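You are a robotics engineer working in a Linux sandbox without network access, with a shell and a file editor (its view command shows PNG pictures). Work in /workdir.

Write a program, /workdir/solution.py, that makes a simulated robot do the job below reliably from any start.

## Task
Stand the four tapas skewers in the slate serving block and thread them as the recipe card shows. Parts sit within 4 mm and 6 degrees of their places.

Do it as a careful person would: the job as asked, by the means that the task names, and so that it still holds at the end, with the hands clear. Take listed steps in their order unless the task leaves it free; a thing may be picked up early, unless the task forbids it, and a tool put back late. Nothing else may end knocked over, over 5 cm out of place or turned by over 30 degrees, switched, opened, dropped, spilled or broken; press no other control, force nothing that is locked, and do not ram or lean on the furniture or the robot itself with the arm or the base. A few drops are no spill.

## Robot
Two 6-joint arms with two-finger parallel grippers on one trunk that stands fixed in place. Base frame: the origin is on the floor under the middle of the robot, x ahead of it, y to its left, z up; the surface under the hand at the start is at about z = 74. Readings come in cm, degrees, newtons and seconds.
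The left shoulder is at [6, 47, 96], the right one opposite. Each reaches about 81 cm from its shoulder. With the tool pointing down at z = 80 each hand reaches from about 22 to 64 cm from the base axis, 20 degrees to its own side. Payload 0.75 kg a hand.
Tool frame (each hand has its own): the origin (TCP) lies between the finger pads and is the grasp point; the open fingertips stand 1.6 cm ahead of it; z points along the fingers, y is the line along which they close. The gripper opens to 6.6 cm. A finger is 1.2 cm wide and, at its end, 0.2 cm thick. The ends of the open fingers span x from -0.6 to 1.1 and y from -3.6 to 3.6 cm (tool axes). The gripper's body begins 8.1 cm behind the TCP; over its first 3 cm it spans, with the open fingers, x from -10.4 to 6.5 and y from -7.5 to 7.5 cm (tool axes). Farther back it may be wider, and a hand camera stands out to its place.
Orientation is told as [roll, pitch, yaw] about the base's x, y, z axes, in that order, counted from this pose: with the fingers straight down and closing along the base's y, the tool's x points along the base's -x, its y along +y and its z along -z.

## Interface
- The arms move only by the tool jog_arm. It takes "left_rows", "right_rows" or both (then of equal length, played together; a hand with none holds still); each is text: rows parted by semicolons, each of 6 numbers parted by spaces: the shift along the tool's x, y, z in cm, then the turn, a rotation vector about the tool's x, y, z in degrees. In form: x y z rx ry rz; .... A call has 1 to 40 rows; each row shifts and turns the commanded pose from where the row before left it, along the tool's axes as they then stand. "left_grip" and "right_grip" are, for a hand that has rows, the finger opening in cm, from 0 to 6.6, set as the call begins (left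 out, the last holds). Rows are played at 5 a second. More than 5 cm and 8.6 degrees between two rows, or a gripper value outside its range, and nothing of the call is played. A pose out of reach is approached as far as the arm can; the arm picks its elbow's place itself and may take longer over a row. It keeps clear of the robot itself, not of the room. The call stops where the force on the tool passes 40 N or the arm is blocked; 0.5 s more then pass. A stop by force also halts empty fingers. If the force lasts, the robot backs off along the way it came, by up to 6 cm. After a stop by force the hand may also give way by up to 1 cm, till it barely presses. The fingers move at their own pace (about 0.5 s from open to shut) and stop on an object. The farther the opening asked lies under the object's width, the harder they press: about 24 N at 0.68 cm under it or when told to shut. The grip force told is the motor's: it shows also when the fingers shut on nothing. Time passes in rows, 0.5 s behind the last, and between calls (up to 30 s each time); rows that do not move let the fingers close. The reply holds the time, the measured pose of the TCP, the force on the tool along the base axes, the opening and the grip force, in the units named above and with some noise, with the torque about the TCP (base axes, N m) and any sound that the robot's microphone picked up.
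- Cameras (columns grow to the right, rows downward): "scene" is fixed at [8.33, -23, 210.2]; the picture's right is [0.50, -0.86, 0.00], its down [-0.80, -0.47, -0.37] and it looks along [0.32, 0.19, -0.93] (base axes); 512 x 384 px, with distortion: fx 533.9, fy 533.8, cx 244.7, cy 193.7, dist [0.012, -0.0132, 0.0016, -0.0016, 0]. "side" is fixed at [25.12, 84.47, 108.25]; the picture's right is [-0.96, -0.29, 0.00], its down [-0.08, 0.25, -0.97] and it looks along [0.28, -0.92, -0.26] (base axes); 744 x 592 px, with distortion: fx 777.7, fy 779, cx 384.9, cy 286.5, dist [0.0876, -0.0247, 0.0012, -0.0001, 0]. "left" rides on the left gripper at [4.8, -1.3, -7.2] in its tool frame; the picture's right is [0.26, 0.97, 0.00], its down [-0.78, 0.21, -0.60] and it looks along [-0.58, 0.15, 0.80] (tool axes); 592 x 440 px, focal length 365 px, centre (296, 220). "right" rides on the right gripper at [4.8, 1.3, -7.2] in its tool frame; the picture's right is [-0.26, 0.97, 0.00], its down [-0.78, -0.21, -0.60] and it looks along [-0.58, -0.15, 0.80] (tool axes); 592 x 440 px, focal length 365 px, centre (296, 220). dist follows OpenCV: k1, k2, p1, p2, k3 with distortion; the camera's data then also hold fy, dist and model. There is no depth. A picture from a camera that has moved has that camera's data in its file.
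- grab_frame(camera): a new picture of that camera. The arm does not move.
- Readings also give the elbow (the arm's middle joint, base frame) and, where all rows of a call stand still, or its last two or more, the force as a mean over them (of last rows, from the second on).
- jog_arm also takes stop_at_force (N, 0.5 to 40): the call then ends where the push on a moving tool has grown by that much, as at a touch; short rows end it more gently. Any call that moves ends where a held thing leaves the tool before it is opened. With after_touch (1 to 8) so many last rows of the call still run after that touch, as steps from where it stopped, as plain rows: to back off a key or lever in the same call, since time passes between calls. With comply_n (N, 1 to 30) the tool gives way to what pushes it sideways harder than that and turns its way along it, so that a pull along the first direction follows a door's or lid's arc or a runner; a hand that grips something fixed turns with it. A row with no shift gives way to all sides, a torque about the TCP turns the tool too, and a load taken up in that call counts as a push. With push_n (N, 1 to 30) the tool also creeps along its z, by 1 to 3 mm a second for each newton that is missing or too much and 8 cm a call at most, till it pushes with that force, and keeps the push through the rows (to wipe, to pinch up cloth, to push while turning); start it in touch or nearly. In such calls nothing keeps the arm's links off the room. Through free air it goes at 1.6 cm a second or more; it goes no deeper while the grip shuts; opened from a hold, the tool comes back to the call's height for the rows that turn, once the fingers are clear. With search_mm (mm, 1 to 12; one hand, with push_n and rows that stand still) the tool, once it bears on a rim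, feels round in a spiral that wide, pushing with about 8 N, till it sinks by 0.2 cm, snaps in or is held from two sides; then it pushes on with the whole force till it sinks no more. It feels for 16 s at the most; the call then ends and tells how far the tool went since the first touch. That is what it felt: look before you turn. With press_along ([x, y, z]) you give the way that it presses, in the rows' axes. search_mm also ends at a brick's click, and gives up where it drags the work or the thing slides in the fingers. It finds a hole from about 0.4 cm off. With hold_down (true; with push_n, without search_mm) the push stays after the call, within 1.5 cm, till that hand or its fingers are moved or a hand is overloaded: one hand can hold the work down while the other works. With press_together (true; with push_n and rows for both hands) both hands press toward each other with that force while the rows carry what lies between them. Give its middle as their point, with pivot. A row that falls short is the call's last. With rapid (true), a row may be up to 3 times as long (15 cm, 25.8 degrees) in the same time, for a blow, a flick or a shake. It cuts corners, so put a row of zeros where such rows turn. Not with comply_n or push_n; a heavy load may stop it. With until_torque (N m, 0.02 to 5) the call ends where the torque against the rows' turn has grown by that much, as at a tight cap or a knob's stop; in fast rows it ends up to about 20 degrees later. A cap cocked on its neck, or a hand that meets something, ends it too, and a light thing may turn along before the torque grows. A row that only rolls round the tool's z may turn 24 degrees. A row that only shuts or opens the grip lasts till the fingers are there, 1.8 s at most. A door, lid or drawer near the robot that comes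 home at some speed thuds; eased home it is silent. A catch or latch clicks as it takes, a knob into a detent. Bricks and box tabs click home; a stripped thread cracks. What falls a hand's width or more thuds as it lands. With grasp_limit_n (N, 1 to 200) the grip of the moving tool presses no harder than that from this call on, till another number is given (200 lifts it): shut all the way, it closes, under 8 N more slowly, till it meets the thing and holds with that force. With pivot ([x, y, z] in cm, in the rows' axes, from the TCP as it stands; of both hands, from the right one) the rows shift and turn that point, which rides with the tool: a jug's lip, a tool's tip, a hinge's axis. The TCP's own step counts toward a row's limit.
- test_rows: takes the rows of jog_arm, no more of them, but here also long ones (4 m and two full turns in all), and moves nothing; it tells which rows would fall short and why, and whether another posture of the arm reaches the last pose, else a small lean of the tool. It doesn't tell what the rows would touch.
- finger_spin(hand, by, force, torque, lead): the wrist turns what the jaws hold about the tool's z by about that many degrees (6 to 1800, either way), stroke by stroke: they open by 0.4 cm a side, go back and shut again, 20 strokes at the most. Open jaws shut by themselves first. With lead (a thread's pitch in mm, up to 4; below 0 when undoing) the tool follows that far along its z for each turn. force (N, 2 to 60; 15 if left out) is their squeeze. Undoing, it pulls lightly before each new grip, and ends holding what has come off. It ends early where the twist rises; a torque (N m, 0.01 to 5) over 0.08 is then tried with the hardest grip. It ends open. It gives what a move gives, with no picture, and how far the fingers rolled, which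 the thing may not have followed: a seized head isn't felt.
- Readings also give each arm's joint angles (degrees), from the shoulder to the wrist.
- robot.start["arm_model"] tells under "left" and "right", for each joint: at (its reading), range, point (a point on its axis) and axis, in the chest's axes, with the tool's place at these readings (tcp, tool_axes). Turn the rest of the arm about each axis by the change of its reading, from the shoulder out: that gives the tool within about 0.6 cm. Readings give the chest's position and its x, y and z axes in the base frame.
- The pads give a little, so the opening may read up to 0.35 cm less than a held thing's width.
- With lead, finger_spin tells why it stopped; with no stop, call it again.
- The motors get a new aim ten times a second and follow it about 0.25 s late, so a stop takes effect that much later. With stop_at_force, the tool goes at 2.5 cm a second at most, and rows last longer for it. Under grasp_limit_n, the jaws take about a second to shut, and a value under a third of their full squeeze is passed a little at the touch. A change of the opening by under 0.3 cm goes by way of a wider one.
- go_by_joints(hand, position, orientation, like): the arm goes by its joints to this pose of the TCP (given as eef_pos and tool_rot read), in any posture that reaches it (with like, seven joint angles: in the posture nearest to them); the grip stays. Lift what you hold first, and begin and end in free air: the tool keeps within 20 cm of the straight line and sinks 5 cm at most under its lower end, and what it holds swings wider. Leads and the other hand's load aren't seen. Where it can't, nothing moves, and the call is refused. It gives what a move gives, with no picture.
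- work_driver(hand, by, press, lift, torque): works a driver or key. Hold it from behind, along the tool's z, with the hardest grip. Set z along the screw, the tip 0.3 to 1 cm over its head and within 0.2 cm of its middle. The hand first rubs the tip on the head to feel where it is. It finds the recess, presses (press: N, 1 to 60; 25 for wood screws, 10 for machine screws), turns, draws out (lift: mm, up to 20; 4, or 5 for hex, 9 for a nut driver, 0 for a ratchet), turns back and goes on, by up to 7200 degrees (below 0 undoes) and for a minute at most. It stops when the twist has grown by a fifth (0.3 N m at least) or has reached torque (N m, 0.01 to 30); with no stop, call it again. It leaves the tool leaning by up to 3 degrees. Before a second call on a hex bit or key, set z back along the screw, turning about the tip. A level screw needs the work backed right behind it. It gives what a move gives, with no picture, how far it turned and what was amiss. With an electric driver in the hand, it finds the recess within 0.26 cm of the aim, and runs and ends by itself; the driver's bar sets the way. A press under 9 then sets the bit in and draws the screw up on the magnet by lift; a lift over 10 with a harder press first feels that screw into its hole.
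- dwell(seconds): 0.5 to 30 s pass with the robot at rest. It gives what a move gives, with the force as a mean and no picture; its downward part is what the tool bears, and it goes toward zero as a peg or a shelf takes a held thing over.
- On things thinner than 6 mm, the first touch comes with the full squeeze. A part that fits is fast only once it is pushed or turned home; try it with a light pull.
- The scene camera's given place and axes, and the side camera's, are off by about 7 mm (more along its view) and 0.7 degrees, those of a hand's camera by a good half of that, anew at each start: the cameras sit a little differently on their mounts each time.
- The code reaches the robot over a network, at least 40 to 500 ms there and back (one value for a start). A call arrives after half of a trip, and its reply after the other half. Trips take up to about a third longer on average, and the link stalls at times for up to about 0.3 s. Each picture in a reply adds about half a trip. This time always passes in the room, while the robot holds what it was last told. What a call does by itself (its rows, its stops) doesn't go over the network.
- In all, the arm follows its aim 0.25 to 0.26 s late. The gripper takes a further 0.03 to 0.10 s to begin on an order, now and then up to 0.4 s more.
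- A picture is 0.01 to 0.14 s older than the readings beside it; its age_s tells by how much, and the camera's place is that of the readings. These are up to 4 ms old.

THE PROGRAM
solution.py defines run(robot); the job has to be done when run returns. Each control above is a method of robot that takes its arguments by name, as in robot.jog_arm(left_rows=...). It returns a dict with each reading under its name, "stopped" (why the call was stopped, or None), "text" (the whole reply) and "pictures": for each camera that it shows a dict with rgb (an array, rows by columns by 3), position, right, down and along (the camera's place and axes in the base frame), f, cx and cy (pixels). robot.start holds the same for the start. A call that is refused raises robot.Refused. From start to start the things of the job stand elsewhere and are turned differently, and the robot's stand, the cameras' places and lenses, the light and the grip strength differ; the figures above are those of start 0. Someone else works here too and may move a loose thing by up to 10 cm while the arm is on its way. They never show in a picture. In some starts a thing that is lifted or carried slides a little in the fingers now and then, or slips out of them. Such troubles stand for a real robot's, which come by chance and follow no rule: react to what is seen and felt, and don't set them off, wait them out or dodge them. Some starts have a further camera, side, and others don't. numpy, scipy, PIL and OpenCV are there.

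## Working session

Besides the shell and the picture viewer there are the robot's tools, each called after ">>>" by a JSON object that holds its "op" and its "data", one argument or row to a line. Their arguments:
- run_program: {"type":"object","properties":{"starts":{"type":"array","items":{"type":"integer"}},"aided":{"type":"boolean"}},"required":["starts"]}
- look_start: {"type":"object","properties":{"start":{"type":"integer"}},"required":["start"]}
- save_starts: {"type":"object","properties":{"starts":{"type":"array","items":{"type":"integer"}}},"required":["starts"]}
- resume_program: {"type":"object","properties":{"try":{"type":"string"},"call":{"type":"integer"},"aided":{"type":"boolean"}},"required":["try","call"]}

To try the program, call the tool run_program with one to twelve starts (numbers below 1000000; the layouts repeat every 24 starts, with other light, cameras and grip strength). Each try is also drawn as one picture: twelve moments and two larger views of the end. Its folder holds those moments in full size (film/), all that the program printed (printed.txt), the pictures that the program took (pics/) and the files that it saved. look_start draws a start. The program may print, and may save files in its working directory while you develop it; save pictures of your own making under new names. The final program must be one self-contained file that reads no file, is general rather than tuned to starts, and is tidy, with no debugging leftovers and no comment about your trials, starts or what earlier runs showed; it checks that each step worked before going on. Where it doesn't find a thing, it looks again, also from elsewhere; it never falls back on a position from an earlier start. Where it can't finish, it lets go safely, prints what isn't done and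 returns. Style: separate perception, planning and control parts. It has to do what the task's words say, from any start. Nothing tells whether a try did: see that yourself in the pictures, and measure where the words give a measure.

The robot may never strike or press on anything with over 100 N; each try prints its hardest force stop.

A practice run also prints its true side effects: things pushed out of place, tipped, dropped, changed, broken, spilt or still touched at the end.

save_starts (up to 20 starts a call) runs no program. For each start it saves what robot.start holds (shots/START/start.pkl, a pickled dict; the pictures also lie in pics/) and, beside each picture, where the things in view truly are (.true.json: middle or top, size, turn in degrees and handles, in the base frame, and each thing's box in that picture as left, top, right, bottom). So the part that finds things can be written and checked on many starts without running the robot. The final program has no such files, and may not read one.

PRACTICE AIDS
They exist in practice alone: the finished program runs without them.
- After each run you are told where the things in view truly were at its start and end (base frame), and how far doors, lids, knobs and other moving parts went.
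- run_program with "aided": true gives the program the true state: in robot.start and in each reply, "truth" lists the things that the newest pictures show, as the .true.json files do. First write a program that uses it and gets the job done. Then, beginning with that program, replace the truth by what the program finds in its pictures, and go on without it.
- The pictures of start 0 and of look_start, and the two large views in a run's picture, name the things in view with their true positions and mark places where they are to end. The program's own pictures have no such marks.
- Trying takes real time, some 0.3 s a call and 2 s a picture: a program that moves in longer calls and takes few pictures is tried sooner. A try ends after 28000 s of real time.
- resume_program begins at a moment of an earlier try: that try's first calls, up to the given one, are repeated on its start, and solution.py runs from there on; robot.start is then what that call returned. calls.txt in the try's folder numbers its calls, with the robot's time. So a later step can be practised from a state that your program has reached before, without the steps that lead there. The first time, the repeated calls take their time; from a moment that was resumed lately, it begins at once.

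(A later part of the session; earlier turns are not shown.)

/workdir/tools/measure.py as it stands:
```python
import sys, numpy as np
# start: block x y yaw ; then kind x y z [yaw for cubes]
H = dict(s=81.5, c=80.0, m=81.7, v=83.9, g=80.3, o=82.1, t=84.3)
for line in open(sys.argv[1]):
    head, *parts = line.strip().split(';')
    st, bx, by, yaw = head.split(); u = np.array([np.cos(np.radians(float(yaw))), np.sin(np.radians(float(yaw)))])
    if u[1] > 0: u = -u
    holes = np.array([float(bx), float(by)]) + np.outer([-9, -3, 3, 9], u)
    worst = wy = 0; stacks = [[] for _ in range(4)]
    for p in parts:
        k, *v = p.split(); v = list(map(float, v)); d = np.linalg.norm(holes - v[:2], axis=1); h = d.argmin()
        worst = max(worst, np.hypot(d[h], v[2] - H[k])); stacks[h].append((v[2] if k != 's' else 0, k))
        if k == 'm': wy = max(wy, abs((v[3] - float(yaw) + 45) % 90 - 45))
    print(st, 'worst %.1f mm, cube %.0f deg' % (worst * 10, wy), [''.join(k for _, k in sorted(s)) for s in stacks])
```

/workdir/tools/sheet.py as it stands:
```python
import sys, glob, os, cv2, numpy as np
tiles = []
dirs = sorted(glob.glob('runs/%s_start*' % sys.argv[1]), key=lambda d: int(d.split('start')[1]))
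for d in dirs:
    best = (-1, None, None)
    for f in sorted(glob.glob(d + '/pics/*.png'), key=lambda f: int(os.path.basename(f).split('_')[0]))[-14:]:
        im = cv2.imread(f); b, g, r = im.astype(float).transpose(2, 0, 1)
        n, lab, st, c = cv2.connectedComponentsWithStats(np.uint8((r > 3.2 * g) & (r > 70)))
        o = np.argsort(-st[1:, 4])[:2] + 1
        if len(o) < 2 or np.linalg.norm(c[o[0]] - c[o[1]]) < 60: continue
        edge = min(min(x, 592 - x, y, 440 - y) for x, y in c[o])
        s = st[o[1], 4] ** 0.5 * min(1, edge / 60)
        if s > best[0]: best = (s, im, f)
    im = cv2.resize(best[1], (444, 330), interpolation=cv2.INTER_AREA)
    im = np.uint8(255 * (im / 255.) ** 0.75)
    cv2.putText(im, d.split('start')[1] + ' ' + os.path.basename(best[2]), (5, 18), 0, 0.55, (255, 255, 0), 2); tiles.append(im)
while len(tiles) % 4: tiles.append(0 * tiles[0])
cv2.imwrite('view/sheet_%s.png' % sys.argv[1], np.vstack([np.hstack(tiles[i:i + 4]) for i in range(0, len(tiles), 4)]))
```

View /workdir/runs/039_start144001/film.png

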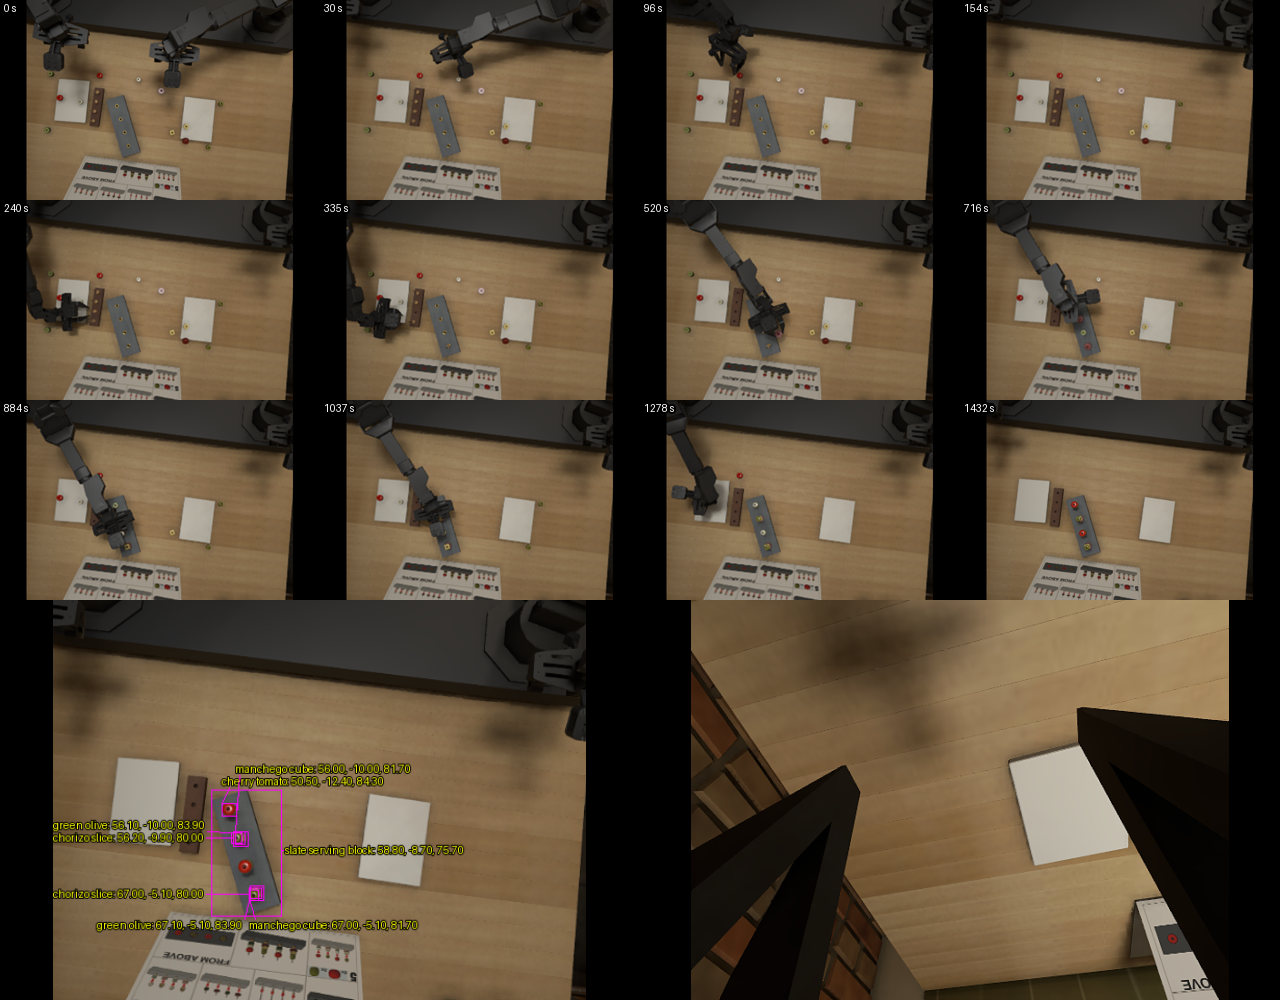

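```bash
cd /workdir && python3 - <<'EOF'
import glob, os, cv2, numpy as np
fs = sorted(glob.glob('runs/039_start144001/pics/*.png'), key=lambda f:int(os.path.basename(f).split('_')[0]))[-6:]
t=[]
for f in fs:
    im=np.uint8(255*(cv2.resize(cv2.imread(f),(592,440))/255.)**0.75); cv2.putText(im,os.path.basename(f),(5,18),0,0.6,(255,255,0),2); t.append(im)
cv2.imwrite('view/end_144001.png',np.vstack([np.hstack(t[:3]),np.hstack(t[3:])]))
EOF
grep -n -i "left the tool" runs/039_start1440*/calls.txt | cut -c1-300; tail -3 runs/039_start144006/printed.txt; md5sum runs/039_start144000/solution.py solution.py
grep -n -E "open\(|np\.load|pickle|imwrite|imread|truth|start [0-9]|TODO|debug|DEBUG" solution.py | head
```

```text
Hole 2: done.
Hole 3: done.
Hole 4: done.
c968b2f5ab672aa1bdfc420fefb444cf  runs/039_start144000/solution.py
c968b2f5ab672aa1bdfc420fefb444cf  solution.py
```

View /workdir/view/end_144001.png

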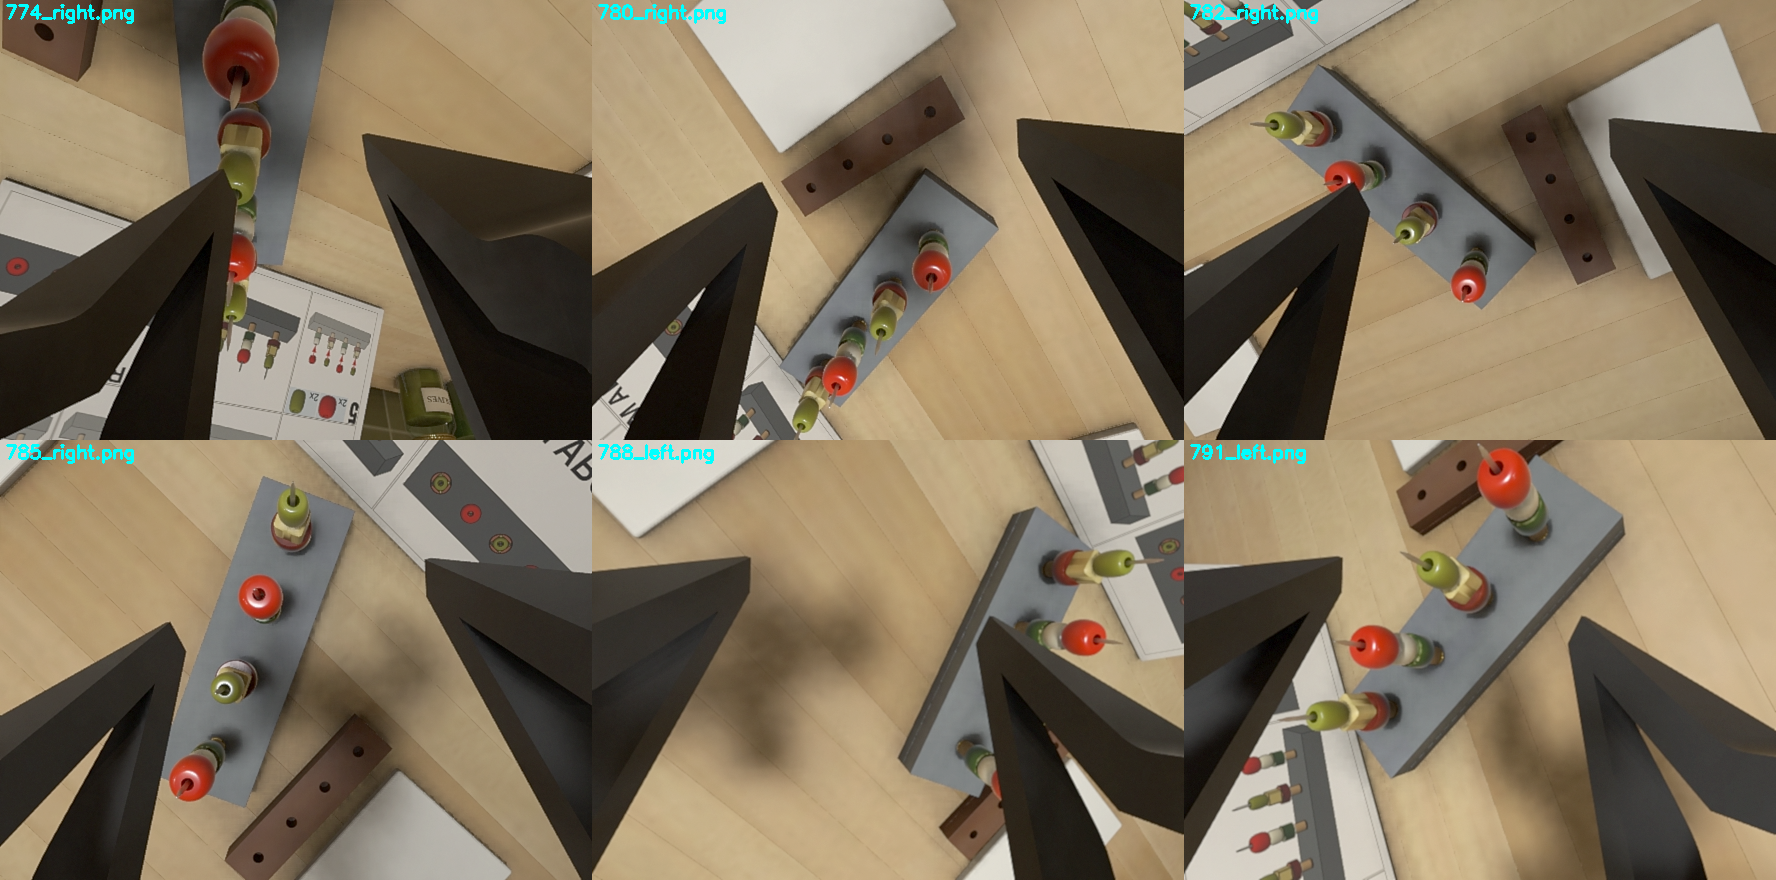

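```bash
cd /workdir && head -3 runs/039_start144006/calls.txt | cut -c1-200; grep -n -i -E "stop" runs/039_start144006/calls.txt | cut -c1-220 | head; cat runs/039_start144006/printed.txt; ls runs/039_start144006/pics/*scene.png
```

```text
1 0.8 s go_by_joints
2 2.5 s go_by_joints
3 3.6 s go_by_joints
Setback: the right arm was stopped: stopped in row 13 (right hand): the held thing left the tool; the commanded pose is now the measured one.
The skewer did not go straight into place; trying again.
Hole 1: done.
Hole 2: done.
Hole 3: done.
Hole 4: done.
runs/039_start144006/pics/000_scene.png
runs/039_start144006/pics/006_scene.png
```

>>> {"op": "run_program", "data": {
  "starts": [144011,144012,144013,144014,144016,144017,144018,144019,144020,144021,144022,144023]
}}

```text
start 144011: the program ran to its end; ended at 1244 s after 677 calls; force stops 0; side effects: none; picture: runs/040_start144011/film.png
truly, at the start (base frame, cm): slate serving block middle [49.3, -9.6, 75.7], turned -87.0 degrees; tapas skewer middle [45.7, -26.5, 80.9], turned -90.0 degrees; chorizo slice middle [63.2, 7.7, 74.6], turned 117.0 degrees; manchego cube middle [38.9, 6.9, 75.0], turned -18.0 degrees; green olive middle [61.5, -4.8, 75.2], turned -61.0 degrees; tapas skewer middle [49.9, -26.5, 80.9], turned -90.0 degrees; gherkin chunk middle [65.0, -12.8, 74.9], turned 131.0 degrees; pearl onion middle [41.1, -26.7, 74.9], turned -177.0 degrees; cherry tomato middle [38.1, -19.2, 75.2], turned -39.0 degrees; tapas skewer middle [54.1, -26.5, 80.9], turned -90.0 degrees; chorizo slice middle [47.6, 7.4, 74.6], turned -6.0 degrees; manchego cube middle [36.9, 19.3, 75.0], turned 162.0 degrees; green olive middle [50.0, 25.2, 76.4], turned -137.0 degrees; tapas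 skewer middle [58.3, -26.5, 80.9], turned -90.0 degrees; gherkin chunk middle [49.2, -50.3, 74.9], turned 162.0 degrees; pearl onion middle [46.0, -37.5, 75.1], turned -126.0 degrees
truly, at the end (base frame, cm): slate serving block middle [49.3, -9.6, 75.7], turned -87.0 degrees; tapas skewer middle [48.7, -0.6, 81.5], turned -133.0 degrees; chorizo slice middle [48.8, -0.7, 80.0], turned 84.0 degrees; manchego cube middle [49.5, -12.5, 81.7], turned -86.0 degrees; green olive middle [49.6, -12.5, 83.9], turned -135.0 degrees; tapas skewer middle [49.5, -12.5, 81.5], turned -112.0 degrees; gherkin chunk middle [49.7, -18.6, 80.3], turned -157.0 degrees; pearl onion middle [49.8, -18.6, 82.1], turned 157.0 degrees; cherry tomato middle [49.2, -6.6, 84.3], turned -65.0 degrees; tapas skewer middle [49.8, -18.5, 81.5], turned -119.0 degrees; chorizo slice middle [49.4, -12.6, 80.0], turned -33.0 degrees; manchego cube middle [48.8, -0.6, 81.7], turned -88.0 degrees; green olive middle [48.8, -0.6, 83.9], turned 146.0 degrees; tapas skewer middle [49.1, -6.6, 81.5], turned -177.0 degrees; gherkin chunk middle [49.2, -6.6, 80.3], turned -105.0 degrees; pearl onion middle [49.2, -6.5, 82.1], turned -8.0 degrees
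Setback: the gherkin is not where it was.
Hole 1: done.
Hole 2: done.
Hole 3: done.
Hole 4: done.

start 144012: the program ran to its end; ended at 1494 s after 725 calls; force stops 0; side effects: none; picture: runs/040_start144012/film.png
truly, at the start (base frame, cm): slate serving block middle [55.3, 0.3, 75.7], turned -133.0 degrees; tapas skewer middle [46.2, -17.1, 80.9], turned -91.0 degrees; chorizo slice middle [24.1, 23.4, 74.6], turned 49.0 degrees; manchego cube middle [38.1, 12.7, 75.0], turned 111.0 degrees; green olive middle [65.8, 33.9, 75.2], turned 89.0 degrees; tapas skewer middle [50.4, -17.1, 80.9], turned -91.0 degrees; gherkin chunk middle [39.9, -37.0, 74.9], turned -67.0 degrees; pearl onion middle [64.2, -21.6, 74.9], turned -19.0 degrees; cherry tomato middle [36.2, -9.8, 75.2], turned 137.0 degrees; tapas skewer middle [54.6, -17.2, 80.9], turned -91.0 degrees; chorizo slice middle [59.6, 17.0, 74.6], turned 27.0 degrees; manchego cube middle [59.4, 35.4, 76.2], turned 21.0 degrees; green olive middle [64.5, 39.8, 75.2], turned -172.0 degrees; tapas skewer middle [58.8, -17.3, 80.9], turned -91.0 degrees; gherkin chunk middle [46.0, -28.2, 76.1], turned -90.0 degrees; pearl onion middle [67.5, -32.8, 74.9], turned 67.0 degrees
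truly, at the end (base frame, cm): slate serving block middle [55.3, 0.3, 75.7], turned -133.0 degrees; tapas skewer middle [49.1, -6.3, 81.5], turned -114.0 degrees; chorizo slice middle [61.3, 6.9, 80.0], turned -101.0 degrees; manchego cube middle [61.3, 6.9, 81.7], turned -133.0 degrees; green olive middle [61.3, 7.0, 83.9], turned 23.0 degrees; tapas skewer middle [61.4, 6.9, 81.5], turned 99.0 degrees; gherkin chunk middle [49.2, -6.2, 80.3], turned -127.0 degrees; pearl onion middle [57.3, 2.5, 82.1], turned -32.0 degrees; cherry tomato middle [57.2, 2.6, 84.3], turned 133.0 degrees; tapas skewer middle [57.3, 2.5, 81.5], turned -127.0 degrees; chorizo slice middle [53.1, -1.9, 80.0], turned -15.0 degrees; manchego cube middle [53.1, -1.8, 81.7], turned -44.0 degrees; green olive middle [53.1, -1.8, 83.9], turned 111.0 degrees; tapas skewer middle [53.2, -1.9, 81.5], turned -76.0 degrees; gherkin chunk middle [57.2, 2.4, 80.3], turned 161.0 degrees; pearl onion middle [49.1, -6.3, 82.1], turned 82.0 degrees
The skewer did not go straight into place; trying again.
The skewer did not go straight into place; trying again.
The skewer did not go straight into place; trying again.
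Setback: the onion has moved.
Hole 1: done.
Hole 2: done.
Hole 3: done.
Hole 4: done.

start 144013: the program ran to its end; ended at 1273 s after 674 calls; force stops 0; side effects: none; picture: runs/040_start144013/film.png
truly, at the start (base frame, cm): slate serving block middle [50.1, 0.7, 75.7], turned -101.0 degrees; tapas skewer middle [40.0, -16.9, 80.9], turned -96.0 degrees; chorizo slice middle [50.3, 28.7, 75.4], turned -62.0 degrees; manchego cube middle [40.3, 12.0, 75.0], turned 123.0 degrees; green olive middle [65.7, 25.5, 75.2], turned -119.0 degrees; tapas skewer middle [44.2, -17.3, 80.9], turned -96.0 degrees; gherkin chunk middle [65.8, -13.4, 74.9], turned 77.0 degrees; pearl onion middle [59.6, 2.6, 74.9], turned -111.0 degrees; cherry tomato middle [40.4, -25.1, 75.2], turned -178.0 degrees; tapas skewer middle [48.4, -17.7, 80.9], turned -96.0 degrees; chorizo slice middle [42.3, 27.6, 75.8], turned -122.0 degrees; manchego cube middle [45.1, 34.7, 75.0], turned -38.0 degrees; green olive middle [65.7, 17.9, 75.2], turned -150.0 degrees; tapas skewer middle [52.6, -18.2, 80.9], turned -96.0 degrees; gherkin chunk middle [40.0, -0.6, 74.9], turned -32.0 degrees; pearl onion middle [57.0, -43.6, 75.1], turned 34.0 degrees
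truly, at the end (base frame, cm): slate serving block middle [50.1, 0.7, 75.7], turned -101.0 degrees; tapas skewer middle [51.9, 9.6, 81.5], turned -143.0 degrees; chorizo slice middle [49.6, -2.3, 80.0], turned -62.0 degrees; manchego cube middle [51.9, 9.5, 81.7], turned 169.0 degrees; green olive middle [51.9, 9.6, 83.9], turned -150.0 degrees; tapas skewer middle [48.4, -8.1, 81.5], turned -117.0 degrees; gherkin chunk middle [48.3, -8.1, 80.3], turned 58.0 degrees; pearl onion middle [50.7, 3.6, 82.1], turned 106.0 degrees; cherry tomato middle [50.8, 3.8, 84.3], turned 71.0 degrees; tapas skewer middle [50.7, 3.7, 81.5], turned -128.0 degrees; chorizo slice middle [51.9, 9.6, 80.0], turned -104.0 degrees; manchego cube middle [49.6, -2.3, 81.7], turned 79.0 degrees; green olive middle [49.6, -2.3, 83.9], turned -154.0 degrees; tapas skewer middle [49.5, -2.2, 81.5], turned -122.0 degrees; gherkin chunk middle [50.7, 3.7, 80.3], turned -6.0 degrees; pearl onion middle [48.4, -8.0, 82.1], turned -87.0 degrees
The chorizo did not go straight into place; trying again.
Setback: the olive is not where it was.
Hole 1: done.
Hole 2: done.
Hole 3: done.
Hole 4: done.

start 144014: the program ran to its end; ended at 1305 s after 650 calls; force stops 0; side effects: none; picture: runs/040_start144014/film.png
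truly, at the start (base frame, cm): slate serving block middle [36.3, -18.2, 75.7], turned 90.0 degrees; tapas skewer middle [46.8, -32.5, 80.9], turned -68.0 degrees; chorizo slice middle [49.4, 8.3, 75.4], turned -177.0 degrees; manchego cube middle [67.1, -13.3, 75.0], turned 82.0 degrees; green olive middle [64.1, 16.7, 75.2], turned 126.0 degrees; tapas skewer middle [50.7, -30.9, 80.9], turned -68.0 degrees; gherkin chunk middle [61.9, -21.5, 74.9], turned -22.0 degrees; pearl onion middle [40.9, -55.7, 74.9], turned -8.0 degrees; cherry tomato middle [66.5, -27.9, 75.2], turned -54.0 degrees; tapas skewer middle [54.6, -29.4, 80.9], turned -68.0 degrees; chorizo slice middle [42.0, 4.8, 74.6], turned 68.0 degrees; manchego cube middle [58.9, 2.9, 76.2], turned -84.0 degrees; green olive middle [47.4, 20.6, 75.2], turned -65.0 degrees; tapas skewer middle [58.5, -27.8, 80.9], turned -68.0 degrees; gherkin chunk middle [54.3, -52.8, 76.1], turned -111.0 degrees; pearl onion middle [67.7, -32.9, 74.9], turned 123.0 degrees
truly, at the end (base frame, cm): slate serving block middle [36.3, -18.2, 75.7], turned 90.0 degrees; tapas skewer middle [36.3, -9.2, 81.5], turned -112.0 degrees; chorizo slice middle [36.3, -9.1, 80.0], turned -93.0 degrees; manchego cube middle [36.2, -21.2, 81.7], turned -91.0 degrees; green olive middle [36.3, -9.3, 83.9], turned 104.0 degrees; tapas skewer middle [36.3, -15.2, 81.5], turned 167.0 degrees; gherkin chunk middle [36.3, -15.2, 80.3], turned -30.0 degrees; pearl onion middle [36.2, -27.2, 82.1], turned 32.0 degrees; cherry tomato middle [36.3, -15.2, 84.3], turned -5.0 degrees; tapas skewer middle [36.3, -21.2, 81.5], turned 40.0 degrees; chorizo slice middle [36.2, -21.2, 80.0], turned -133.0 degrees; manchego cube middle [36.4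, -9.3, 81.7], turned -89.0 degrees; green olive middle [36.2, -21.3, 83.9], turned -13.0 degrees; tapas skewer middle [36.3, -27.2, 81.5], turned 51.0 degrees; gherkin chunk middle [36.2, -27.1, 80.3], turned -62.0 degrees; pearl onion middle [36.4, -15.3, 82.1], turned -176.0 degrees
Setback: the chorizo has moved.
Hole 1: done.
Hole 2: done.
Hole 3: done.
Hole 4: done.

start 144016: the program ran to its end; ended at 1259 s after 670 calls; force stops 0; side effects: none; picture: runs/040_start144016/film.png
truly, at the start (base frame, cm): slate serving block middle [51.2, -19.1, 75.7], turned -87.0 degrees; tapas skewer middle [44.2, -36.1, 80.9], turned -94.0 degrees; chorizo slice middle [27.9, 10.6, 74.6], turned 91.0 degrees; manchego cube middle [52.8, 20.6, 75.0], turned 67.0 degrees; green olive middle [42.4, -4.6, 75.2], turned 140.0 degrees; tapas skewer middle [48.4, -36.4, 80.9], turned -94.0 degrees; gherkin chunk middle [66.1, -21.8, 74.9], turned 100.0 degrees; pearl onion middle [66.9, -28.1, 74.9], turned -27.0 degrees; cherry tomato middle [55.6, -62.1, 75.2], turned 66.0 degrees; tapas skewer middle [52.6, -36.7, 80.9], turned -94.0 degrees; chorizo slice middle [66.4, -10.4, 74.6], turned -107.0 degrees; manchego cube middle [62.0, -0.7, 75.0], turned 126.0 degrees; green olive middle [48.3, -4.5, 75.0], turned -166.0 degrees; tapas skewer middle [56.8, -36.9, 80.9], turned -94.0 degrees; gherkin chunk middle [32.6, -56.3, 74.9], turned -126.0 degrees; pearl onion middle [37.1, -26.2, 74.9], turned -31.0 degrees
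truly, at the end (base frame, cm): slate serving block middle [51.2, -19.1, 75.7], turned -87.0 degrees; tapas skewer middle [51.4, -22.1, 81.5], turned 125.0 degrees; chorizo slice middle [51.3, -22.1, 80.0], turned 25.0 degrees; manchego cube middle [50.7, -10.0, 81.7], turned 3.0 degrees; green olive middle [51.3, -22.2, 83.9], turned 118.0 degrees; tapas skewer middle [51.6, -28.1, 81.5], turned -117.0 degrees; gherkin chunk middle [51.0, -16.0, 80.3], turned 91.0 degrees; pearl onion middle [51.0, -16.0, 82.1], turned -35.0 degrees; cherry tomato middle [51.0, -16.2, 84.3], turned 119.0 degrees; tapas skewer middle [51.0, -16.1, 81.5], turned -128.0 degrees; chorizo slice middle [50.7, -10.0, 80.0], turned 173.0 degrees; manchego cube middle [51.3, -22.1, 81.7], turned 4.0 degrees; green olive middle [50.7, -10.2, 83.9], turned 111.0 degrees; tapas skewer middle [50.8, -10.1, 81.5], turned -164.0 degrees; gherkin chunk middle [51.6, -28.2, 80.3], turned -145.0 degrees; pearl onion middle [51.7, -28.2, 82.1], turned -77.0 degrees
The skewer did not go straight into place; trying again.
Hole 1: done.
Hole 2: done.
Hole 3: done.
Hole 4: done.

start 144017: the program ran to its end; ended at 1235 s after 614 calls; force stops 0; side effects: none; picture: runs/040_start144017/film.png
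truly, at the start (base frame, cm): slate serving block middle [37.7, 2.0, 75.7], turned 160.0 degrees; tapas skewer middle [46.3, -14.3, 80.9], turned -104.0 degrees; chorizo slice middle [37.6, 18.8, 74.6], turned -137.0 degrees; manchego cube middle [37.0, 13.1, 75.0], turned 32.0 degrees; green olive middle [45.4, 18.6, 75.2], turned 100.0 degrees; tapas skewer middle [50.3, -15.3, 80.9], turned -104.0 degrees; gherkin chunk middle [64.1, -11.9, 74.9], turned -74.0 degrees; pearl onion middle [59.4, -40.4, 74.9], turned -46.0 degrees; cherry tomato middle [64.3, -18.1, 75.2], turned -15.0 degrees; tapas skewer middle [54.4, -16.3, 80.9], turned -104.0 degrees; chorizo slice middle [56.1, 15.6, 74.6], turned -147.0 degrees; manchego cube middle [59.5, 10.5, 75.0], turned -172.0 degrees; green olive middle [60.4, 40.3, 75.2], turned -164.0 degrees; tapas skewer middle [58.5, -17.3, 80.9], turned -104.0 degrees; gherkin chunk middle [38.1, -11.7, 74.9], turned -58.0 degrees; pearl onion middle [60.0, -6.6, 74.9], turned -130.0 degrees
truly, at the end (base frame, cm): slate serving block middle [37.7, 2.0, 75.7], turned 160.0 degrees; tapas skewer middle [34.8, 3.0, 81.5], turned -90.0 degrees; chorizo slice middle [40.4, 0.9, 80.0], turned -138.0 degrees; manchego cube middle [29.3, 5.1, 81.7], turned -21.0 degrees; green olive middle [40.5, 0.8, 83.9], turned 110.0 degrees; tapas skewer middle [29.2, 5.1, 81.5], turned -49.0 degrees; gherkin chunk middle [46.0, -1.1, 80.3], turned -49.0 degrees; pearl onion middle [34.7, 3.0, 82.1], turned -34.0 degrees; cherry tomato middle [46.1, -1.2, 84.3], turned 22.0 degrees; tapas skewer middle [40.4, 0.9, 81.5], turned -155.0 degrees; chorizo slice middle [29.2, 5.0, 80.0], turned -174.0 degrees; manchego cube middle [40.4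, 1.0, 81.7], turned 71.0 degrees; green olive middle [29.4, 5.1, 83.9], turned 44.0 degrees; tapas skewer middle [46.1, -1.1, 81.5], turned -138.0 degrees; gherkin chunk middle [34.7, 3.0, 80.3], turned -59.0 degrees; pearl onion middle [46.1, -1.1, 82.1], turned -119.0 degrees
Hole 1: done.
Hole 2: done.
Hole 3: done.
Hole 4: done.

start 144018: the program ran to its end; ended at 1315 s after 630 calls; force stops 0; side effects: none; picture: runs/040_start144018/film.png
truly, at the start (base frame, cm): slate serving block middle [40.0, -14.8, 75.7], turned 169.0 degrees; tapas skewer middle [46.6, -26.4, 80.9], turned -89.0 degrees; chorizo slice middle [72.3, 19.4, 74.6], turned -44.0 degrees; manchego cube middle [38.6, 10.3, 75.0], turned 163.0 degrees; green olive middle [46.1, 6.1, 75.2], turned -143.0 degrees; tapas skewer middle [50.8, -26.4, 80.9], turned -89.0 degrees; gherkin chunk middle [40.1, -25.3, 74.9], turned 7.0 degrees; pearl onion middle [51.6, -2.9, 74.9], turned 46.0 degrees; cherry tomato middle [65.6, -46.3, 75.2], turned 121.0 degrees; tapas skewer middle [55.0, -26.3, 80.9], turned -89.0 degrees; chorizo slice middle [65.3, 8.3, 74.6], turned -151.0 degrees; manchego cube middle [40.1, 25.5, 75.0], turned -50.0 degrees; green olive middle [56.2, 31.4, 75.2], turned 13.0 degrees; tapas skewer middle [59.2, -26.3, 80.9], turned -89.0 degrees; gherkin chunk middle [64.2, -36.8, 74.9], turned 161.0 degrees; pearl onion middle [60.3, -15.1, 74.9], turned 93.0 degrees
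truly, at the end (base frame, cm): slate serving block middle [39.9, -14.8, 75.7], turned 169.0 degrees; tapas skewer middle [48.7, -16.5, 81.5], turned -100.0 degrees; chorizo slice middle [31.1, -12.9, 80.0], turned -116.0 degrees; manchego cube middle [42.8, -15.4, 81.7], turned 78.0 degrees; green olive middle [42.8, -15.3, 83.9], turned 166.0 degrees; tapas skewer middle [42.9, -15.4, 81.5], turned -86.0 degrees; gherkin chunk middle [48.7, -16.5, 80.3], turned -23.0 degrees; pearl onion middle [37.1, -14.2, 82.1], turned 13.0 degrees; cherry tomato middle [48.7, -16.4, 84.3], turned 158.0 degrees; tapas skewer middle [37.0, -14.2, 81.5], turned -72.0 degrees; chorizo slice middle [42.9, -15.5, 80.0], turned 178.0 degrees; manchego cube middle [31.2, -12.9, 81.7], turned 170.0 degrees; green olive middle [31.1, -12.9, 83.9], turned -78.0 degrees; tapas skewer middle [31.1, -13.0, 81.5], turned -171.0 degrees; gherkin chunk middle [37.1, -14.2, 80.3], turned -125.0 degrees; pearl onion middle [48.7, -16.6, 82.1], turned 63.0 degrees
The chorizo did not go straight into place; trying again.
Hole 1: done.
Hole 2: done.
Hole 3: done.
Hole 4: done.

start 144019: the program ran to its end; ended at 1453 s after 687 calls; force stops 0; side effects: none; picture: runs/040_start144019/film.png
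truly, at the start (base frame, cm): slate serving block middle [52.0, 3.0, 75.7], turned -90.0 degrees; tapas skewer middle [38.9, -16.2, 80.9], turned -92.0 degrees; chorizo slice middle [68.2, 35.3, 74.6], turned -46.0 degrees; manchego cube middle [44.8, 11.7, 75.0], turned -40.0 degrees; green olive middle [41.7, 34.7, 75.0], turned 109.0 degrees; tapas skewer middle [43.1, -16.3, 80.9], turned -92.0 degrees; gherkin chunk middle [40.6, -1.2, 74.9], turned -163.0 degrees; pearl onion middle [59.3, 2.5, 74.9], turned -14.0 degrees; cherry tomato middle [43.3, -9.0, 75.2], turned 141.0 degrees; tapas skewer middle [47.3, -16.5, 80.9], turned -92.0 degrees; chorizo slice middle [54.3, 40.3, 74.6], turned 41.0 degrees; manchego cube middle [58.2, 26.1, 76.2], turned -55.0 degrees; green olive middle [40.5, 5.5, 75.2], turned 7.0 degrees; tapas skewer middle [51.5, -16.6, 80.9], turned -92.0 degrees; gherkin chunk middle [57.5, -30.4, 76.1], turned 138.0 degrees; pearl onion middle [44.7, -40.0, 74.9], turned -63.0 degrees
truly, at the end (base frame, cm): slate serving block middle [52.0, 3.0, 75.7], turned -90.0 degrees; tapas skewer middle [52.0, 12.0, 81.5], turned -122.0 degrees; chorizo slice middle [51.9, -0.1, 80.0], turned -64.0 degrees; manchego cube middle [52.0, -0.1, 81.7], turned -90.0 degrees; green olive middle [52.1, -0.1, 83.9], turned 167.0 degrees; tapas skewer middle [52.0, -6.0, 81.5], turned -131.0 degrees; gherkin chunk middle [52.0, 6.0, 80.3], turned -142.0 degrees; pearl onion middle [51.8, -6.0, 82.1], turned -135.0 degrees; cherry tomato middle [52.0, 6.0, 84.3], turned 178.0 degrees; tapas skewer middle [52.0, 6.0, 81.5], turned -134.0 degrees; chorizo slice middle [51.9, 12.0, 80.0], turned -18.0 degrees; manchego cube middle [52.0, 12.1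, 81.7], turned 0.0 degrees; green olive middle [52.1, 12.0, 83.9], turned 6.0 degrees; tapas skewer middle [52.0, 0.0, 81.5], turned -120.0 degrees; gherkin chunk middle [52.0, -6.1, 80.3], turned -177.0 degrees; pearl onion middle [51.9, 5.9, 82.1], turned 164.0 degrees
The manchego did not go straight into place; trying again.
The manchego did not go straight into place; trying again.
The manchego did not go straight into place; trying again.
The manchego did not go straight into place; trying again.
Hole 1: done.
Hole 2: done.
Hole 3: done.
Hole 4: done.

start 144020: the program ran to its end; ended at 1292 s after 705 calls; force stops 0; side effects: none; picture: runs/040_start144020/film.png
truly, at the start (base frame, cm): slate serving block middle [47.5, 0.4, 75.7], turned 13.0 degrees; tapas skewer middle [36.5, -24.5, 80.9], turned -94.0 degrees; chorizo slice middle [46.3, 21.0, 75.8], turned -165.0 degrees; manchego cube middle [40.8, 11.9, 75.0], turned -163.0 degrees; green olive middle [65.4, -9.3, 75.2], turned 34.0 degrees; tapas skewer middle [40.7, -24.8, 80.9], turned -94.0 degrees; gherkin chunk middle [63.4, -30.4, 74.9], turned 143.0 degrees; pearl onion middle [39.6, -35.6, 74.9], turned 175.0 degrees; cherry tomato middle [48.8, -34.0, 76.4], turned 11.0 degrees; tapas skewer middle [44.9, -25.1, 80.9], turned -94.0 degrees; chorizo slice middle [65.1, 10.5, 74.6], turned 38.0 degrees; manchego cube middle [55.6, 31.3, 75.0], turned 38.0 degrees; green olive middle [63.8, 19.1, 76.4], turned -101.0 degrees; tapas skewer middle [49.1, -25.4, 80.9], turned -94.0 degrees; gherkin chunk middle [40.6, -10.3, 74.9], turned 151.0 degrees; pearl onion middle [55.6, -19.5, 74.9], turned -116.0 degrees
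truly, at the end (base frame, cm): slate serving block middle [47.5, 0.4, 75.7], turned 13.0 degrees; tapas skewer middle [50.5, 1.0, 81.5], turned 3.0 degrees; chorizo slice middle [44.6, -0.3, 80.0], turned 133.0 degrees; manchego cube middle [56.4, 2.5, 81.7], turned -77.0 degrees; green olive middle [44.6, -0.3, 83.9], turned 118.0 degrees; tapas skewer middle [56.3, 2.4, 81.5], turned 67.0 degrees; gherkin chunk middle [50.4, 1.0, 80.3], turned -175.0 degrees; pearl onion middle [50.4, 1.0, 82.1], turned 39.0 degrees; cherry tomato middle [38.7, -1.8, 84.3], turned 68.0 degrees; tapas skewer middle [38.8, -1.8, 81.5], turned 2.0 degrees; chorizo slice middle [56.3, 2.5, 80.0], turned 7.0 degrees; manchego cube middle [44.7, -0.4, 81.7], turned 14.0 degrees; green olive middle [56.5, 2.5, 83.9], turned -109.0 degrees; tapas skewer middle [44.6, -0.3, 81.5], turned -147.0 degrees; gherkin chunk middle [38.8, -1.8, 80.3], turned -156.0 degrees; pearl onion middle [38.8, -1.8, 82.1], turned -101.0 degrees
The skewer did not go straight into place; trying again.
The skewer did not go straight into place; trying again.
The skewer did not go straight into place; trying again.
The skewer did not go straight into place; trying again.
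Hole 1: done.
Hole 2: done.
Hole 3: done.
Hole 4: done.

start 144021: the program ran to its end; ended at 1480 s after 726 calls; force stops 0; side effects: none; picture: runs/040_start144021/film.png
truly, at the start (base frame, cm): slate serving block middle [35.8, 0.4, 75.7], turned -16.0 degrees; tapas skewer middle [45.2, -20.9, 80.9], turned -92.0 degrees; chorizo slice middle [57.6, 5.4, 74.6], turned 88.0 degrees; manchego cube middle [39.3, 22.9, 76.2], turned 10.0 degrees; green olive middle [44.9, 36.1, 75.2], turned -98.0 degrees; tapas skewer middle [49.4, -21.1, 80.9], turned -92.0 degrees; gherkin chunk middle [38.5, -17.9, 74.9], turned 162.0 degrees; pearl onion middle [42.7, -44.1, 74.9], turned -69.0 degrees; cherry tomato middle [60.8, -13.6, 75.2], turned -88.0 degrees; tapas skewer middle [53.6, -21.2, 80.9], turned -92.0 degrees; chorizo slice middle [57.8, 29.9, 75.5], turned -9.0 degrees; manchego cube middle [49.8, 27.4, 76.2], turned 143.0 degrees; green olive middle [53.6, 24.3, 76.4], turned 85.0 degrees; tapas skewer middle [57.8, -21.4, 80.9], turned -92.0 degrees; gherkin chunk middle [62.3, -44.8, 74.9], turned -169.0 degrees; pearl onion middle [59.0, -25.6, 74.9], turned -77.0 degrees
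truly, at the end (base frame, cm): slate serving block middle [35.8, 0.4, 75.7], turned -16.0 degrees; tapas skewer middle [27.2, 3.0, 81.5], turned -90.0 degrees; chorizo slice middle [27.2, 3.0, 80.0], turned 29.0 degrees; manchego cube middle [27.1, 2.9, 81.7], turned 74.0 degrees; green olive middle [27.3, 2.9, 83.9], turned -163.0 degrees; tapas skewer middle [33.0, 1.3, 81.5], turned -151.0 degrees; gherkin chunk middle [32.9, 1.2, 80.3], turned -103.0 degrees; pearl onion middle [32.9, 1.2, 82.1], turned 22.0 degrees; cherry tomato middle [44.4, -2.1, 84.3], turned -64.0 degrees; tapas skewer middle [38.7, -0.4, 81.5], turned -178.0 degrees; chorizo slice middle [38.7, -0.3, 80.0], turned -144.0 degrees; manchego cube middle [38.8, -0.3, 81.7], turned 74.0 degrees; green olive middle [38.6, -0.4, 83.9], turned 29.0 degrees; tapas skewer middle [44.4, -2.2, 81.5], turned -134.0 degrees; gherkin chunk middle [44.3, -2.2, 80.3], turned -150.0 degrees; pearl onion middle [44.4, -2.3, 82.1], turned -115.0 degrees
The skewer did not go straight into place; trying again.
The skewer did not go straight into place; trying again.
The onion did not go straight into place; trying again.
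Setback: the tomato is not seen in its place.
Hole 1: done.
Hole 2: done.
Hole 3: done.
Hole 4: done.

start 144022: the program ran to its end; ended at 1216 s after 656 calls; force stops 0; side effects: none; picture: runs/040_start144022/film.png
truly, at the start (base frame, cm): slate serving block middle [39.6, 9.5, 75.7], turned -21.0 degrees; tapas skewer middle [48.3, -5.6, 80.9], turned -87.0 degrees; chorizo slice middle [59.7, 9.5, 74.6], turned -134.0 degrees; manchego cube middle [43.4, 20.9, 75.0], turned 53.0 degrees; green olive middle [61.9, 49.2, 75.2], turned -93.0 degrees; tapas skewer middle [52.5, -5.4, 80.9], turned -87.0 degrees; gherkin chunk middle [65.6, 10.5, 74.9], turned -88.0 degrees; pearl onion middle [43.8, -22.0, 76.1], turned 143.0 degrees; cherry tomato middle [48.1, -32.0, 75.2], turned 13.0 degrees; tapas skewer middle [56.7, -5.2, 80.9], turned -87.0 degrees; chorizo slice middle [58.8, 36.9, 75.8], turned -1.0 degrees; manchego cube middle [47.0, 36.1, 75.0], turned 29.0 degrees; green olive middle [36.9, 30.9, 75.2], turned 111.0 degrees; tapas skewer middle [60.9, -4.9, 80.9], turned -87.0 degrees; gherkin chunk middle [40.5, -27.2, 75.2], turned 104.0 degrees; pearl onion middle [36.0, -4.0, 74.9], turned -26.0 degrees
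truly, at the end (base frame, cm): slate serving block middle [39.6, 9.5, 75.7], turned -21.0 degrees; tapas skewer middle [31.2, 12.8, 81.5], turned -69.0 degrees; chorizo slice middle [31.3, 12.7, 80.0], turned -56.0 degrees; manchego cube middle [31.3, 12.7, 81.7], turned -23.0 degrees; green olive middle [42.4, 8.3, 83.9], turned -160.0 degrees; tapas skewer middle [42.3, 8.4, 81.5], turned -145.0 degrees; gherkin chunk middle [36.7, 10.5, 80.3], turned -7.0 degrees; pearl onion middle [36.8, 10.5, 82.1], turned -72.0 degrees; cherry tomato middle [36.8, 10.5, 84.3], turned 153.0 degrees; tapas skewer middle [48.0, 6.2, 81.5], turned -124.0 degrees; chorizo slice middle [42.2, 8.4, 80.0], turned -60.0 degrees; manchego cube middle [42.4, 8.3, 81.7], turned 69.0 degrees; green olive middle [31.3, 12.9, 83.9], turned 102.0 degrees; tapas skewer middle [36.7, 10.6, 81.5], turned -129.0 degrees; gherkin chunk middle [48.1, 6.1, 80.3], turned 165.0 degrees; pearl onion middle [48.0, 6.3, 82.1], turned -8.0 degrees
Hole 1: done.
Hole 2: done.
Hole 3: done.
Hole 4: done.

start 144023: the program ran to its end; ended at 1558 s after 734 calls; force stops 0; side effects: none; picture: runs/040_start144023/film.png
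truly, at the start (base frame, cm): slate serving block middle [50.7, 5.8, 75.7], turned -86.0 degrees; tapas skewer middle [48.7, -13.7, 80.9], turned -108.0 degrees; chorizo slice middle [37.3, 36.7, 74.6], turned -119.0 degrees; manchego cube middle [66.3, 15.3, 75.0], turned 26.0 degrees; green olive middle [63.3, 32.7, 75.2], turned -174.0 degrees; tapas skewer middle [52.7, -15.0, 80.9], turned -108.0 degrees; gherkin chunk middle [50.2, -34.7, 76.1], turned -143.0 degrees; pearl onion middle [66.5, -16.5, 74.9], turned 105.0 degrees; cherry tomato middle [45.8, -21.3, 75.4], turned 164.0 degrees; tapas skewer middle [56.7, -16.3, 80.9], turned -108.0 degrees; chorizo slice middle [60.5, 14.4, 74.6], turned 122.0 degrees; manchego cube middle [36.2, 4.3, 75.0], turned -128.0 degrees; green olive middle [41.6, 4.4, 75.2], turned 39.0 degrees; tapas skewer middle [60.7, -17.5, 80.9], turned -108.0 degrees; gherkin chunk middle [37.5, -6.4, 74.9], turned 24.0 degrees; pearl onion middle [44.5, -28.4, 76.1], turned -155.0 degrees
truly, at the end (base frame, cm): slate serving block middle [50.7, 5.8, 75.7], turned -86.0 degrees; tapas skewer middle [50.1, 14.8, 81.5], turned -166.0 degrees; chorizo slice middle [50.2, 14.8, 80.0], turned 153.0 degrees; manchego cube middle [50.9, 2.8, 81.7], turned 92.0 degrees; green olive middle [50.1, 14.8, 83.9], turned 156.0 degrees; tapas skewer middle [50.9, 2.8, 81.5], turned -149.0 degrees; gherkin chunk middle [51.4, -3.2, 80.3], turned -166.0 degrees; pearl onion middle [50.4, 8.7, 82.1], turned 139.0 degrees; cherry tomato middle [51.3, -3.1, 84.3], turned -151.0 degrees; tapas skewer middle [50.5, 8.8, 81.5], turned -129.0 degrees; chorizo slice middle [50.8, 2.8, 80.0], turned 171.0 degrees; manchego cube middle [50.1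, 14.8, 81.7], turned -175.0 degrees; green olive middle [50.8, 2.7, 83.9], turned 37.0 degrees; tapas skewer middle [51.3, -3.2, 81.5], turned -85.0 degrees; gherkin chunk middle [50.4, 8.7, 80.3], turned 52.0 degrees; pearl onion middle [51.2, -3.3, 82.1], turned 179.0 degrees
The skewer did not go straight into place; trying again.
The skewer did not go straight into place; trying again.
The olive did not go straight into place; trying again.
Hole 1: done.
Hole 2: done.
Hole 3: done.
Hole 4: done.
```

```bash
cd /workdir && md5sum solution.py runs/040_start144023/solution.py && cat > tools/end040.txt <<'EOF'
144011 49.3 -9.6 -87;s 48.7 -0.6 81.5;c 48.8 -0.7 80;m 49.5 -12.5 81.7 -86;v 49.6 -12.5 83.9;s 49.5 -12.5 81.5;g 49.7 -18.6 80.3;o 49.8 -18.6 82.1;t 49.2 -6.6 84.3;s 49.8 -18.5 81.5;c 49.4 -12.6 80;m 48.8 -0.6 81.7 -88;v 48.8 -0.6 83.9;s 49.1 -6.6 81.5;g 49.2 -6.6 80.3;o 49.2 -6.5 82.1
144012 55.3 0.3 -133;s 49.1 -6.3 81.5;c 61.3 6.9 80;m 61.3 6.9 81.7 -133;v 61.3 7.0 83.9;s 61.4 6.9 81.5;g 49.2 -6.2 80.3;o 57.3 2.5 82.1;t 57.2 2.6 84.3;s 57.3 2.5 81.5;c 53.1 -1.9 80;m 53.1 -1.8 81.7 -44;v 53.1 -1.8 83.9;s 53.2 -1.9 81.5;g 57.2 2.4 80.3;o 49.1 -6.3 82.1
144013 50.1 0.7 -101;s 51.9 9.6 81.5;c 49.6 -2.3 80;m 51.9 9.5 81.7 169;v 51.9 9.6 83.9;s 48.4 -8.1 81.5;g 48.3 -8.1 80.3;o 50.7 3.6 82.1;t 50.8 3.8 84.3;s 50.7 3.7 81.5;c 51.9 9.6 80;m 49.6 -2.3 81.7 79;v 49.6 -2.3 83.9;s 49.5 -2.2 81.5;g 50.7 3.7 80.3;o 48.4 -8.0 82.1
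144014 36.3 -18.2 90;s 36.3 -9.2 81.5;c 36.3 -9.1 80;m 36.2 -21.2 81.7 -91;v 36.3 -9.3 83.9;s 36.3 -15.2 81.5;g 36.3 -15.2 80.3;o 36.2 -27.2 82.1;t 36.3 -15.2 84.3;s 36.3 -21.2 81.5;c 36.2 -21.2 80;m 36.4 -9.3 81.7 -89;v 36.2 -21.3 83.9;s 36.3 -27.2 81.5;g 36.2 -27.1 80.3;o 36.4 -15.3 82.1
144016 51.2 -19.1 -87;s 51.4 -22.1 81.5;c 51.3 -22.1 80;m 50.7 -10.0 81.7 3;v 51.3 -22.2 83.9;s 51.6 -28.1 81.5;g 51.0 -16.0 80.3;o 51.0 -16.0 82.1;t 51.0 -16.2 84.3;s 51.0 -16.1 81.5;c 50.7 -10.0 80;m 51.3 -22.1 81.7 4;v 50.7 -10.2 83.9;s 50.8 -10.1 81.5;g 51.6 -28.2 80.3;o 51.7 -28.2 82.1
144017 37.7 2.0 160;s 34.8 3.0 81.5;c 40.4 0.9 80;m 29.3 5.1 81.7 -21;v 40.5 0.8 83.9;s 29.2 5.1 81.5;g 46.0 -1.1 80.3;o 34.7 3.0 82.1;t 46.1 -1.2 84.3;s 40.4 0.9 81.5;c 29.2 5.0 80;m 40.4 1.0 81.7 71;v 29.4 5.1 83.9;s 46.1 -1.1 81.5;g 34.7 3.0 80.3;o 46.1 -1.1 82.1
144018 39.9 -14.8 169;s 48.7 -16.5 81.5;c 31.1 -12.9 80;m 42.8 -15.4 81.7 78;v 42.8 -15.3 83.9;s 42.9 -15.4 81.5;g 48.7 -16.5 80.3;o 37.1 -14.2 82.1;t 48.7 -16.4 84.3;s 37.0 -14.2 81.5;c 42.9 -15.5 80;m 31.2 -12.9 81.7 170;v 31.1 -12.9 83.9;s 31.1 -13.0 81.5;g 37.1 -14.2 80.3;o 48.7 -16.6 82.1
144019 52.0 3.0 -90;s 52.0 12.0 81.5;c 51.9 -0.1 80;m 52.0 -0.1 81.7 -90;v 52.1 -0.1 83.9;s 52.0 -6.0 81.5;g 52.0 6.0 80.3;o 51.8 -6.0 82.1;t 52.0 6.0 84.3;s 52.0 6.0 81.5;c 51.9 12.0 80;m 52.0 12.1 81.7 0;v 52.1 12.0 83.9;s 52.0 0.0 81.5;g 52.0 -6.1 80.3;o 51.9 5.9 82.1
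144020 47.5 0.4 13;s 50.5 1.0 81.5;c 44.6 -0.3 80;m 56.4 2.5 81.7 -77;v 44.6 -0.3 83.9;s 56.3 2.4 81.5;g 50.4 1.0 80.3;o 50.4 1.0 82.1;t 38.7 -1.8 84.3;s 38.8 -1.8 81.5;c 56.3 2.5 80;m 44.7 -0.4 81.7 14;v 56.5 2.5 83.9;s 44.6 -0.3 81.5;g 38.8 -1.8 80.3;o 38.8 -1.8 82.1
144021 35.8 0.4 -16;s 27.2 3.0 81.5;c 27.2 3.0 80;m 27.1 2.9 81.7 74;v 27.3 2.9 83.9;s 33.0 1.3 81.5;g 32.9 1.2 80.3;o 32.9 1.2 82.1;t 44.4 -2.1 84.3;s 38.7 -0.4 81.5;c 38.7 -0.3 80;m 38.8 -0.3 81.7 74;v 38.6 -0.4 83.9;s 44.4 -2.2 81.5;g 44.3 -2.2 80.3;o 44.4 -2.3 82.1
144022 39.6 9.5 -21;s 31.2 12.8 81.5;c 31.3 12.7 80;m 31.3 12.7 81.7 -23;v 42.4 8.3 83.9;s 42.3 8.4 81.5;g 36.7 10.5 80.3;o 36.8 10.5 82.1;t 36.8 10.5 84.3;s 48.0 6.2 81.5;c 42.2 8.4 80;m 42.4 8.3 81.7 69;v 31.3 12.9 83.9;s 36.7 10.6 81.5;g 48.1 6.1 80.3;o 48.0 6.3 82.1
144023 50.7 5.8 -86;s 50.1 14.8 81.5;c 50.2 14.8 80;m 50.9 2.8 81.7 92;v 50.1 14.8 83.9;s 50.9 2.8 81.5;g 51.4 -3.2 80.3;o 50.4 8.7 82.1;t 51.3 -3.1 84.3;s 50.5 8.8 81.5;c 50.8 2.8 80;m 50.1 14.8 81.7 -175;v 50.8 2.7 83.9;s 51.3 -3.2 81.5;g 50.4 8.7 80.3;o 51.2 -3.3 82.1
EOF
python3 tools/measure.py tools/end040.txt; python3 tools/sheet.py 040
echo "tries with retries:"; grep -l "did not go straight" runs/039_*/printed.txt runs/040_*/printed.txt | wc -l
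grep -H "Setback" runs/039_*/printed.txt runs/040_*/printed.txt | cut -c1-150
```

```text
c968b2f5ab672aa1bdfc420fefb444cf  solution.py
c968b2f5ab672aa1bdfc420fefb444cf  runs/040_start144023/solution.py
144011 worst 1.7 mm, cube 1 deg ['scmv', 'sgot', 'scmv', 'sgo']
144012 worst 1.8 mm, cube 1 deg ['scmv', 'sgot', 'scmv', 'sgo']
144013 worst 2.0 mm, cube 0 deg ['scmv', 'sgot', 'scmv', 'sgo']
144014 worst 1.4 mm, cube 1 deg ['scmv', 'sgot', 'scmv', 'sgo']
144016 worst 1.3 mm, cube 1 deg ['scmv', 'sgot', 'scmv', 'sgo']
144017 worst 1.8 mm, cube 1 deg ['scmv', 'sgo', 'scmv', 'sgot']
144018 worst 2.3 mm, cube 1 deg ['scmv', 'sgo', 'scmv', 'sgot']
144019 worst 2.0 mm, cube 0 deg ['scmv', 'sgot', 'scmv', 'sgo']
144020 worst 2.4 mm, cube 1 deg ['scmv', 'sgo', 'scmv', 'sgot']
144021 worst 2.3 mm, cube 0 deg ['scmv', 'sgo', 'scmv', 'sgot']
144022 worst 2.0 mm, cube 2 deg ['scmv', 'sgot', 'scmv', 'sgo']
144023 worst 1.8 mm, cube 2 deg ['scmv', 'sgo', 'scmv', 'sgot']
tries with retries:
14
runs/039_start144001/printed.txt:Setback: the manchego has moved.
runs/039_start144006/printed.txt:Setback: the right arm was stopped: stopped in row 13 (right hand): the held thing left the tool; the commanded pose 
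runs/039_start144009/printed.txt:Setback: the chorizo has moved.
runs/039_start144015/printed.txt:Setback: the gherkin has moved.
runs/040_start144011/printed.txt:Setback: the gherkin is not where it was.
runs/040_start144012/printed.txt:Setback: the onion has moved.
runs/040_start144013/printed.txt:Setback: the olive is not where it was.
runs/040_start144014/printed.txt:Setback: the chorizo has moved.
runs/040_start144021/printed.txt:Setback: the tomato is not seen in its place.
```

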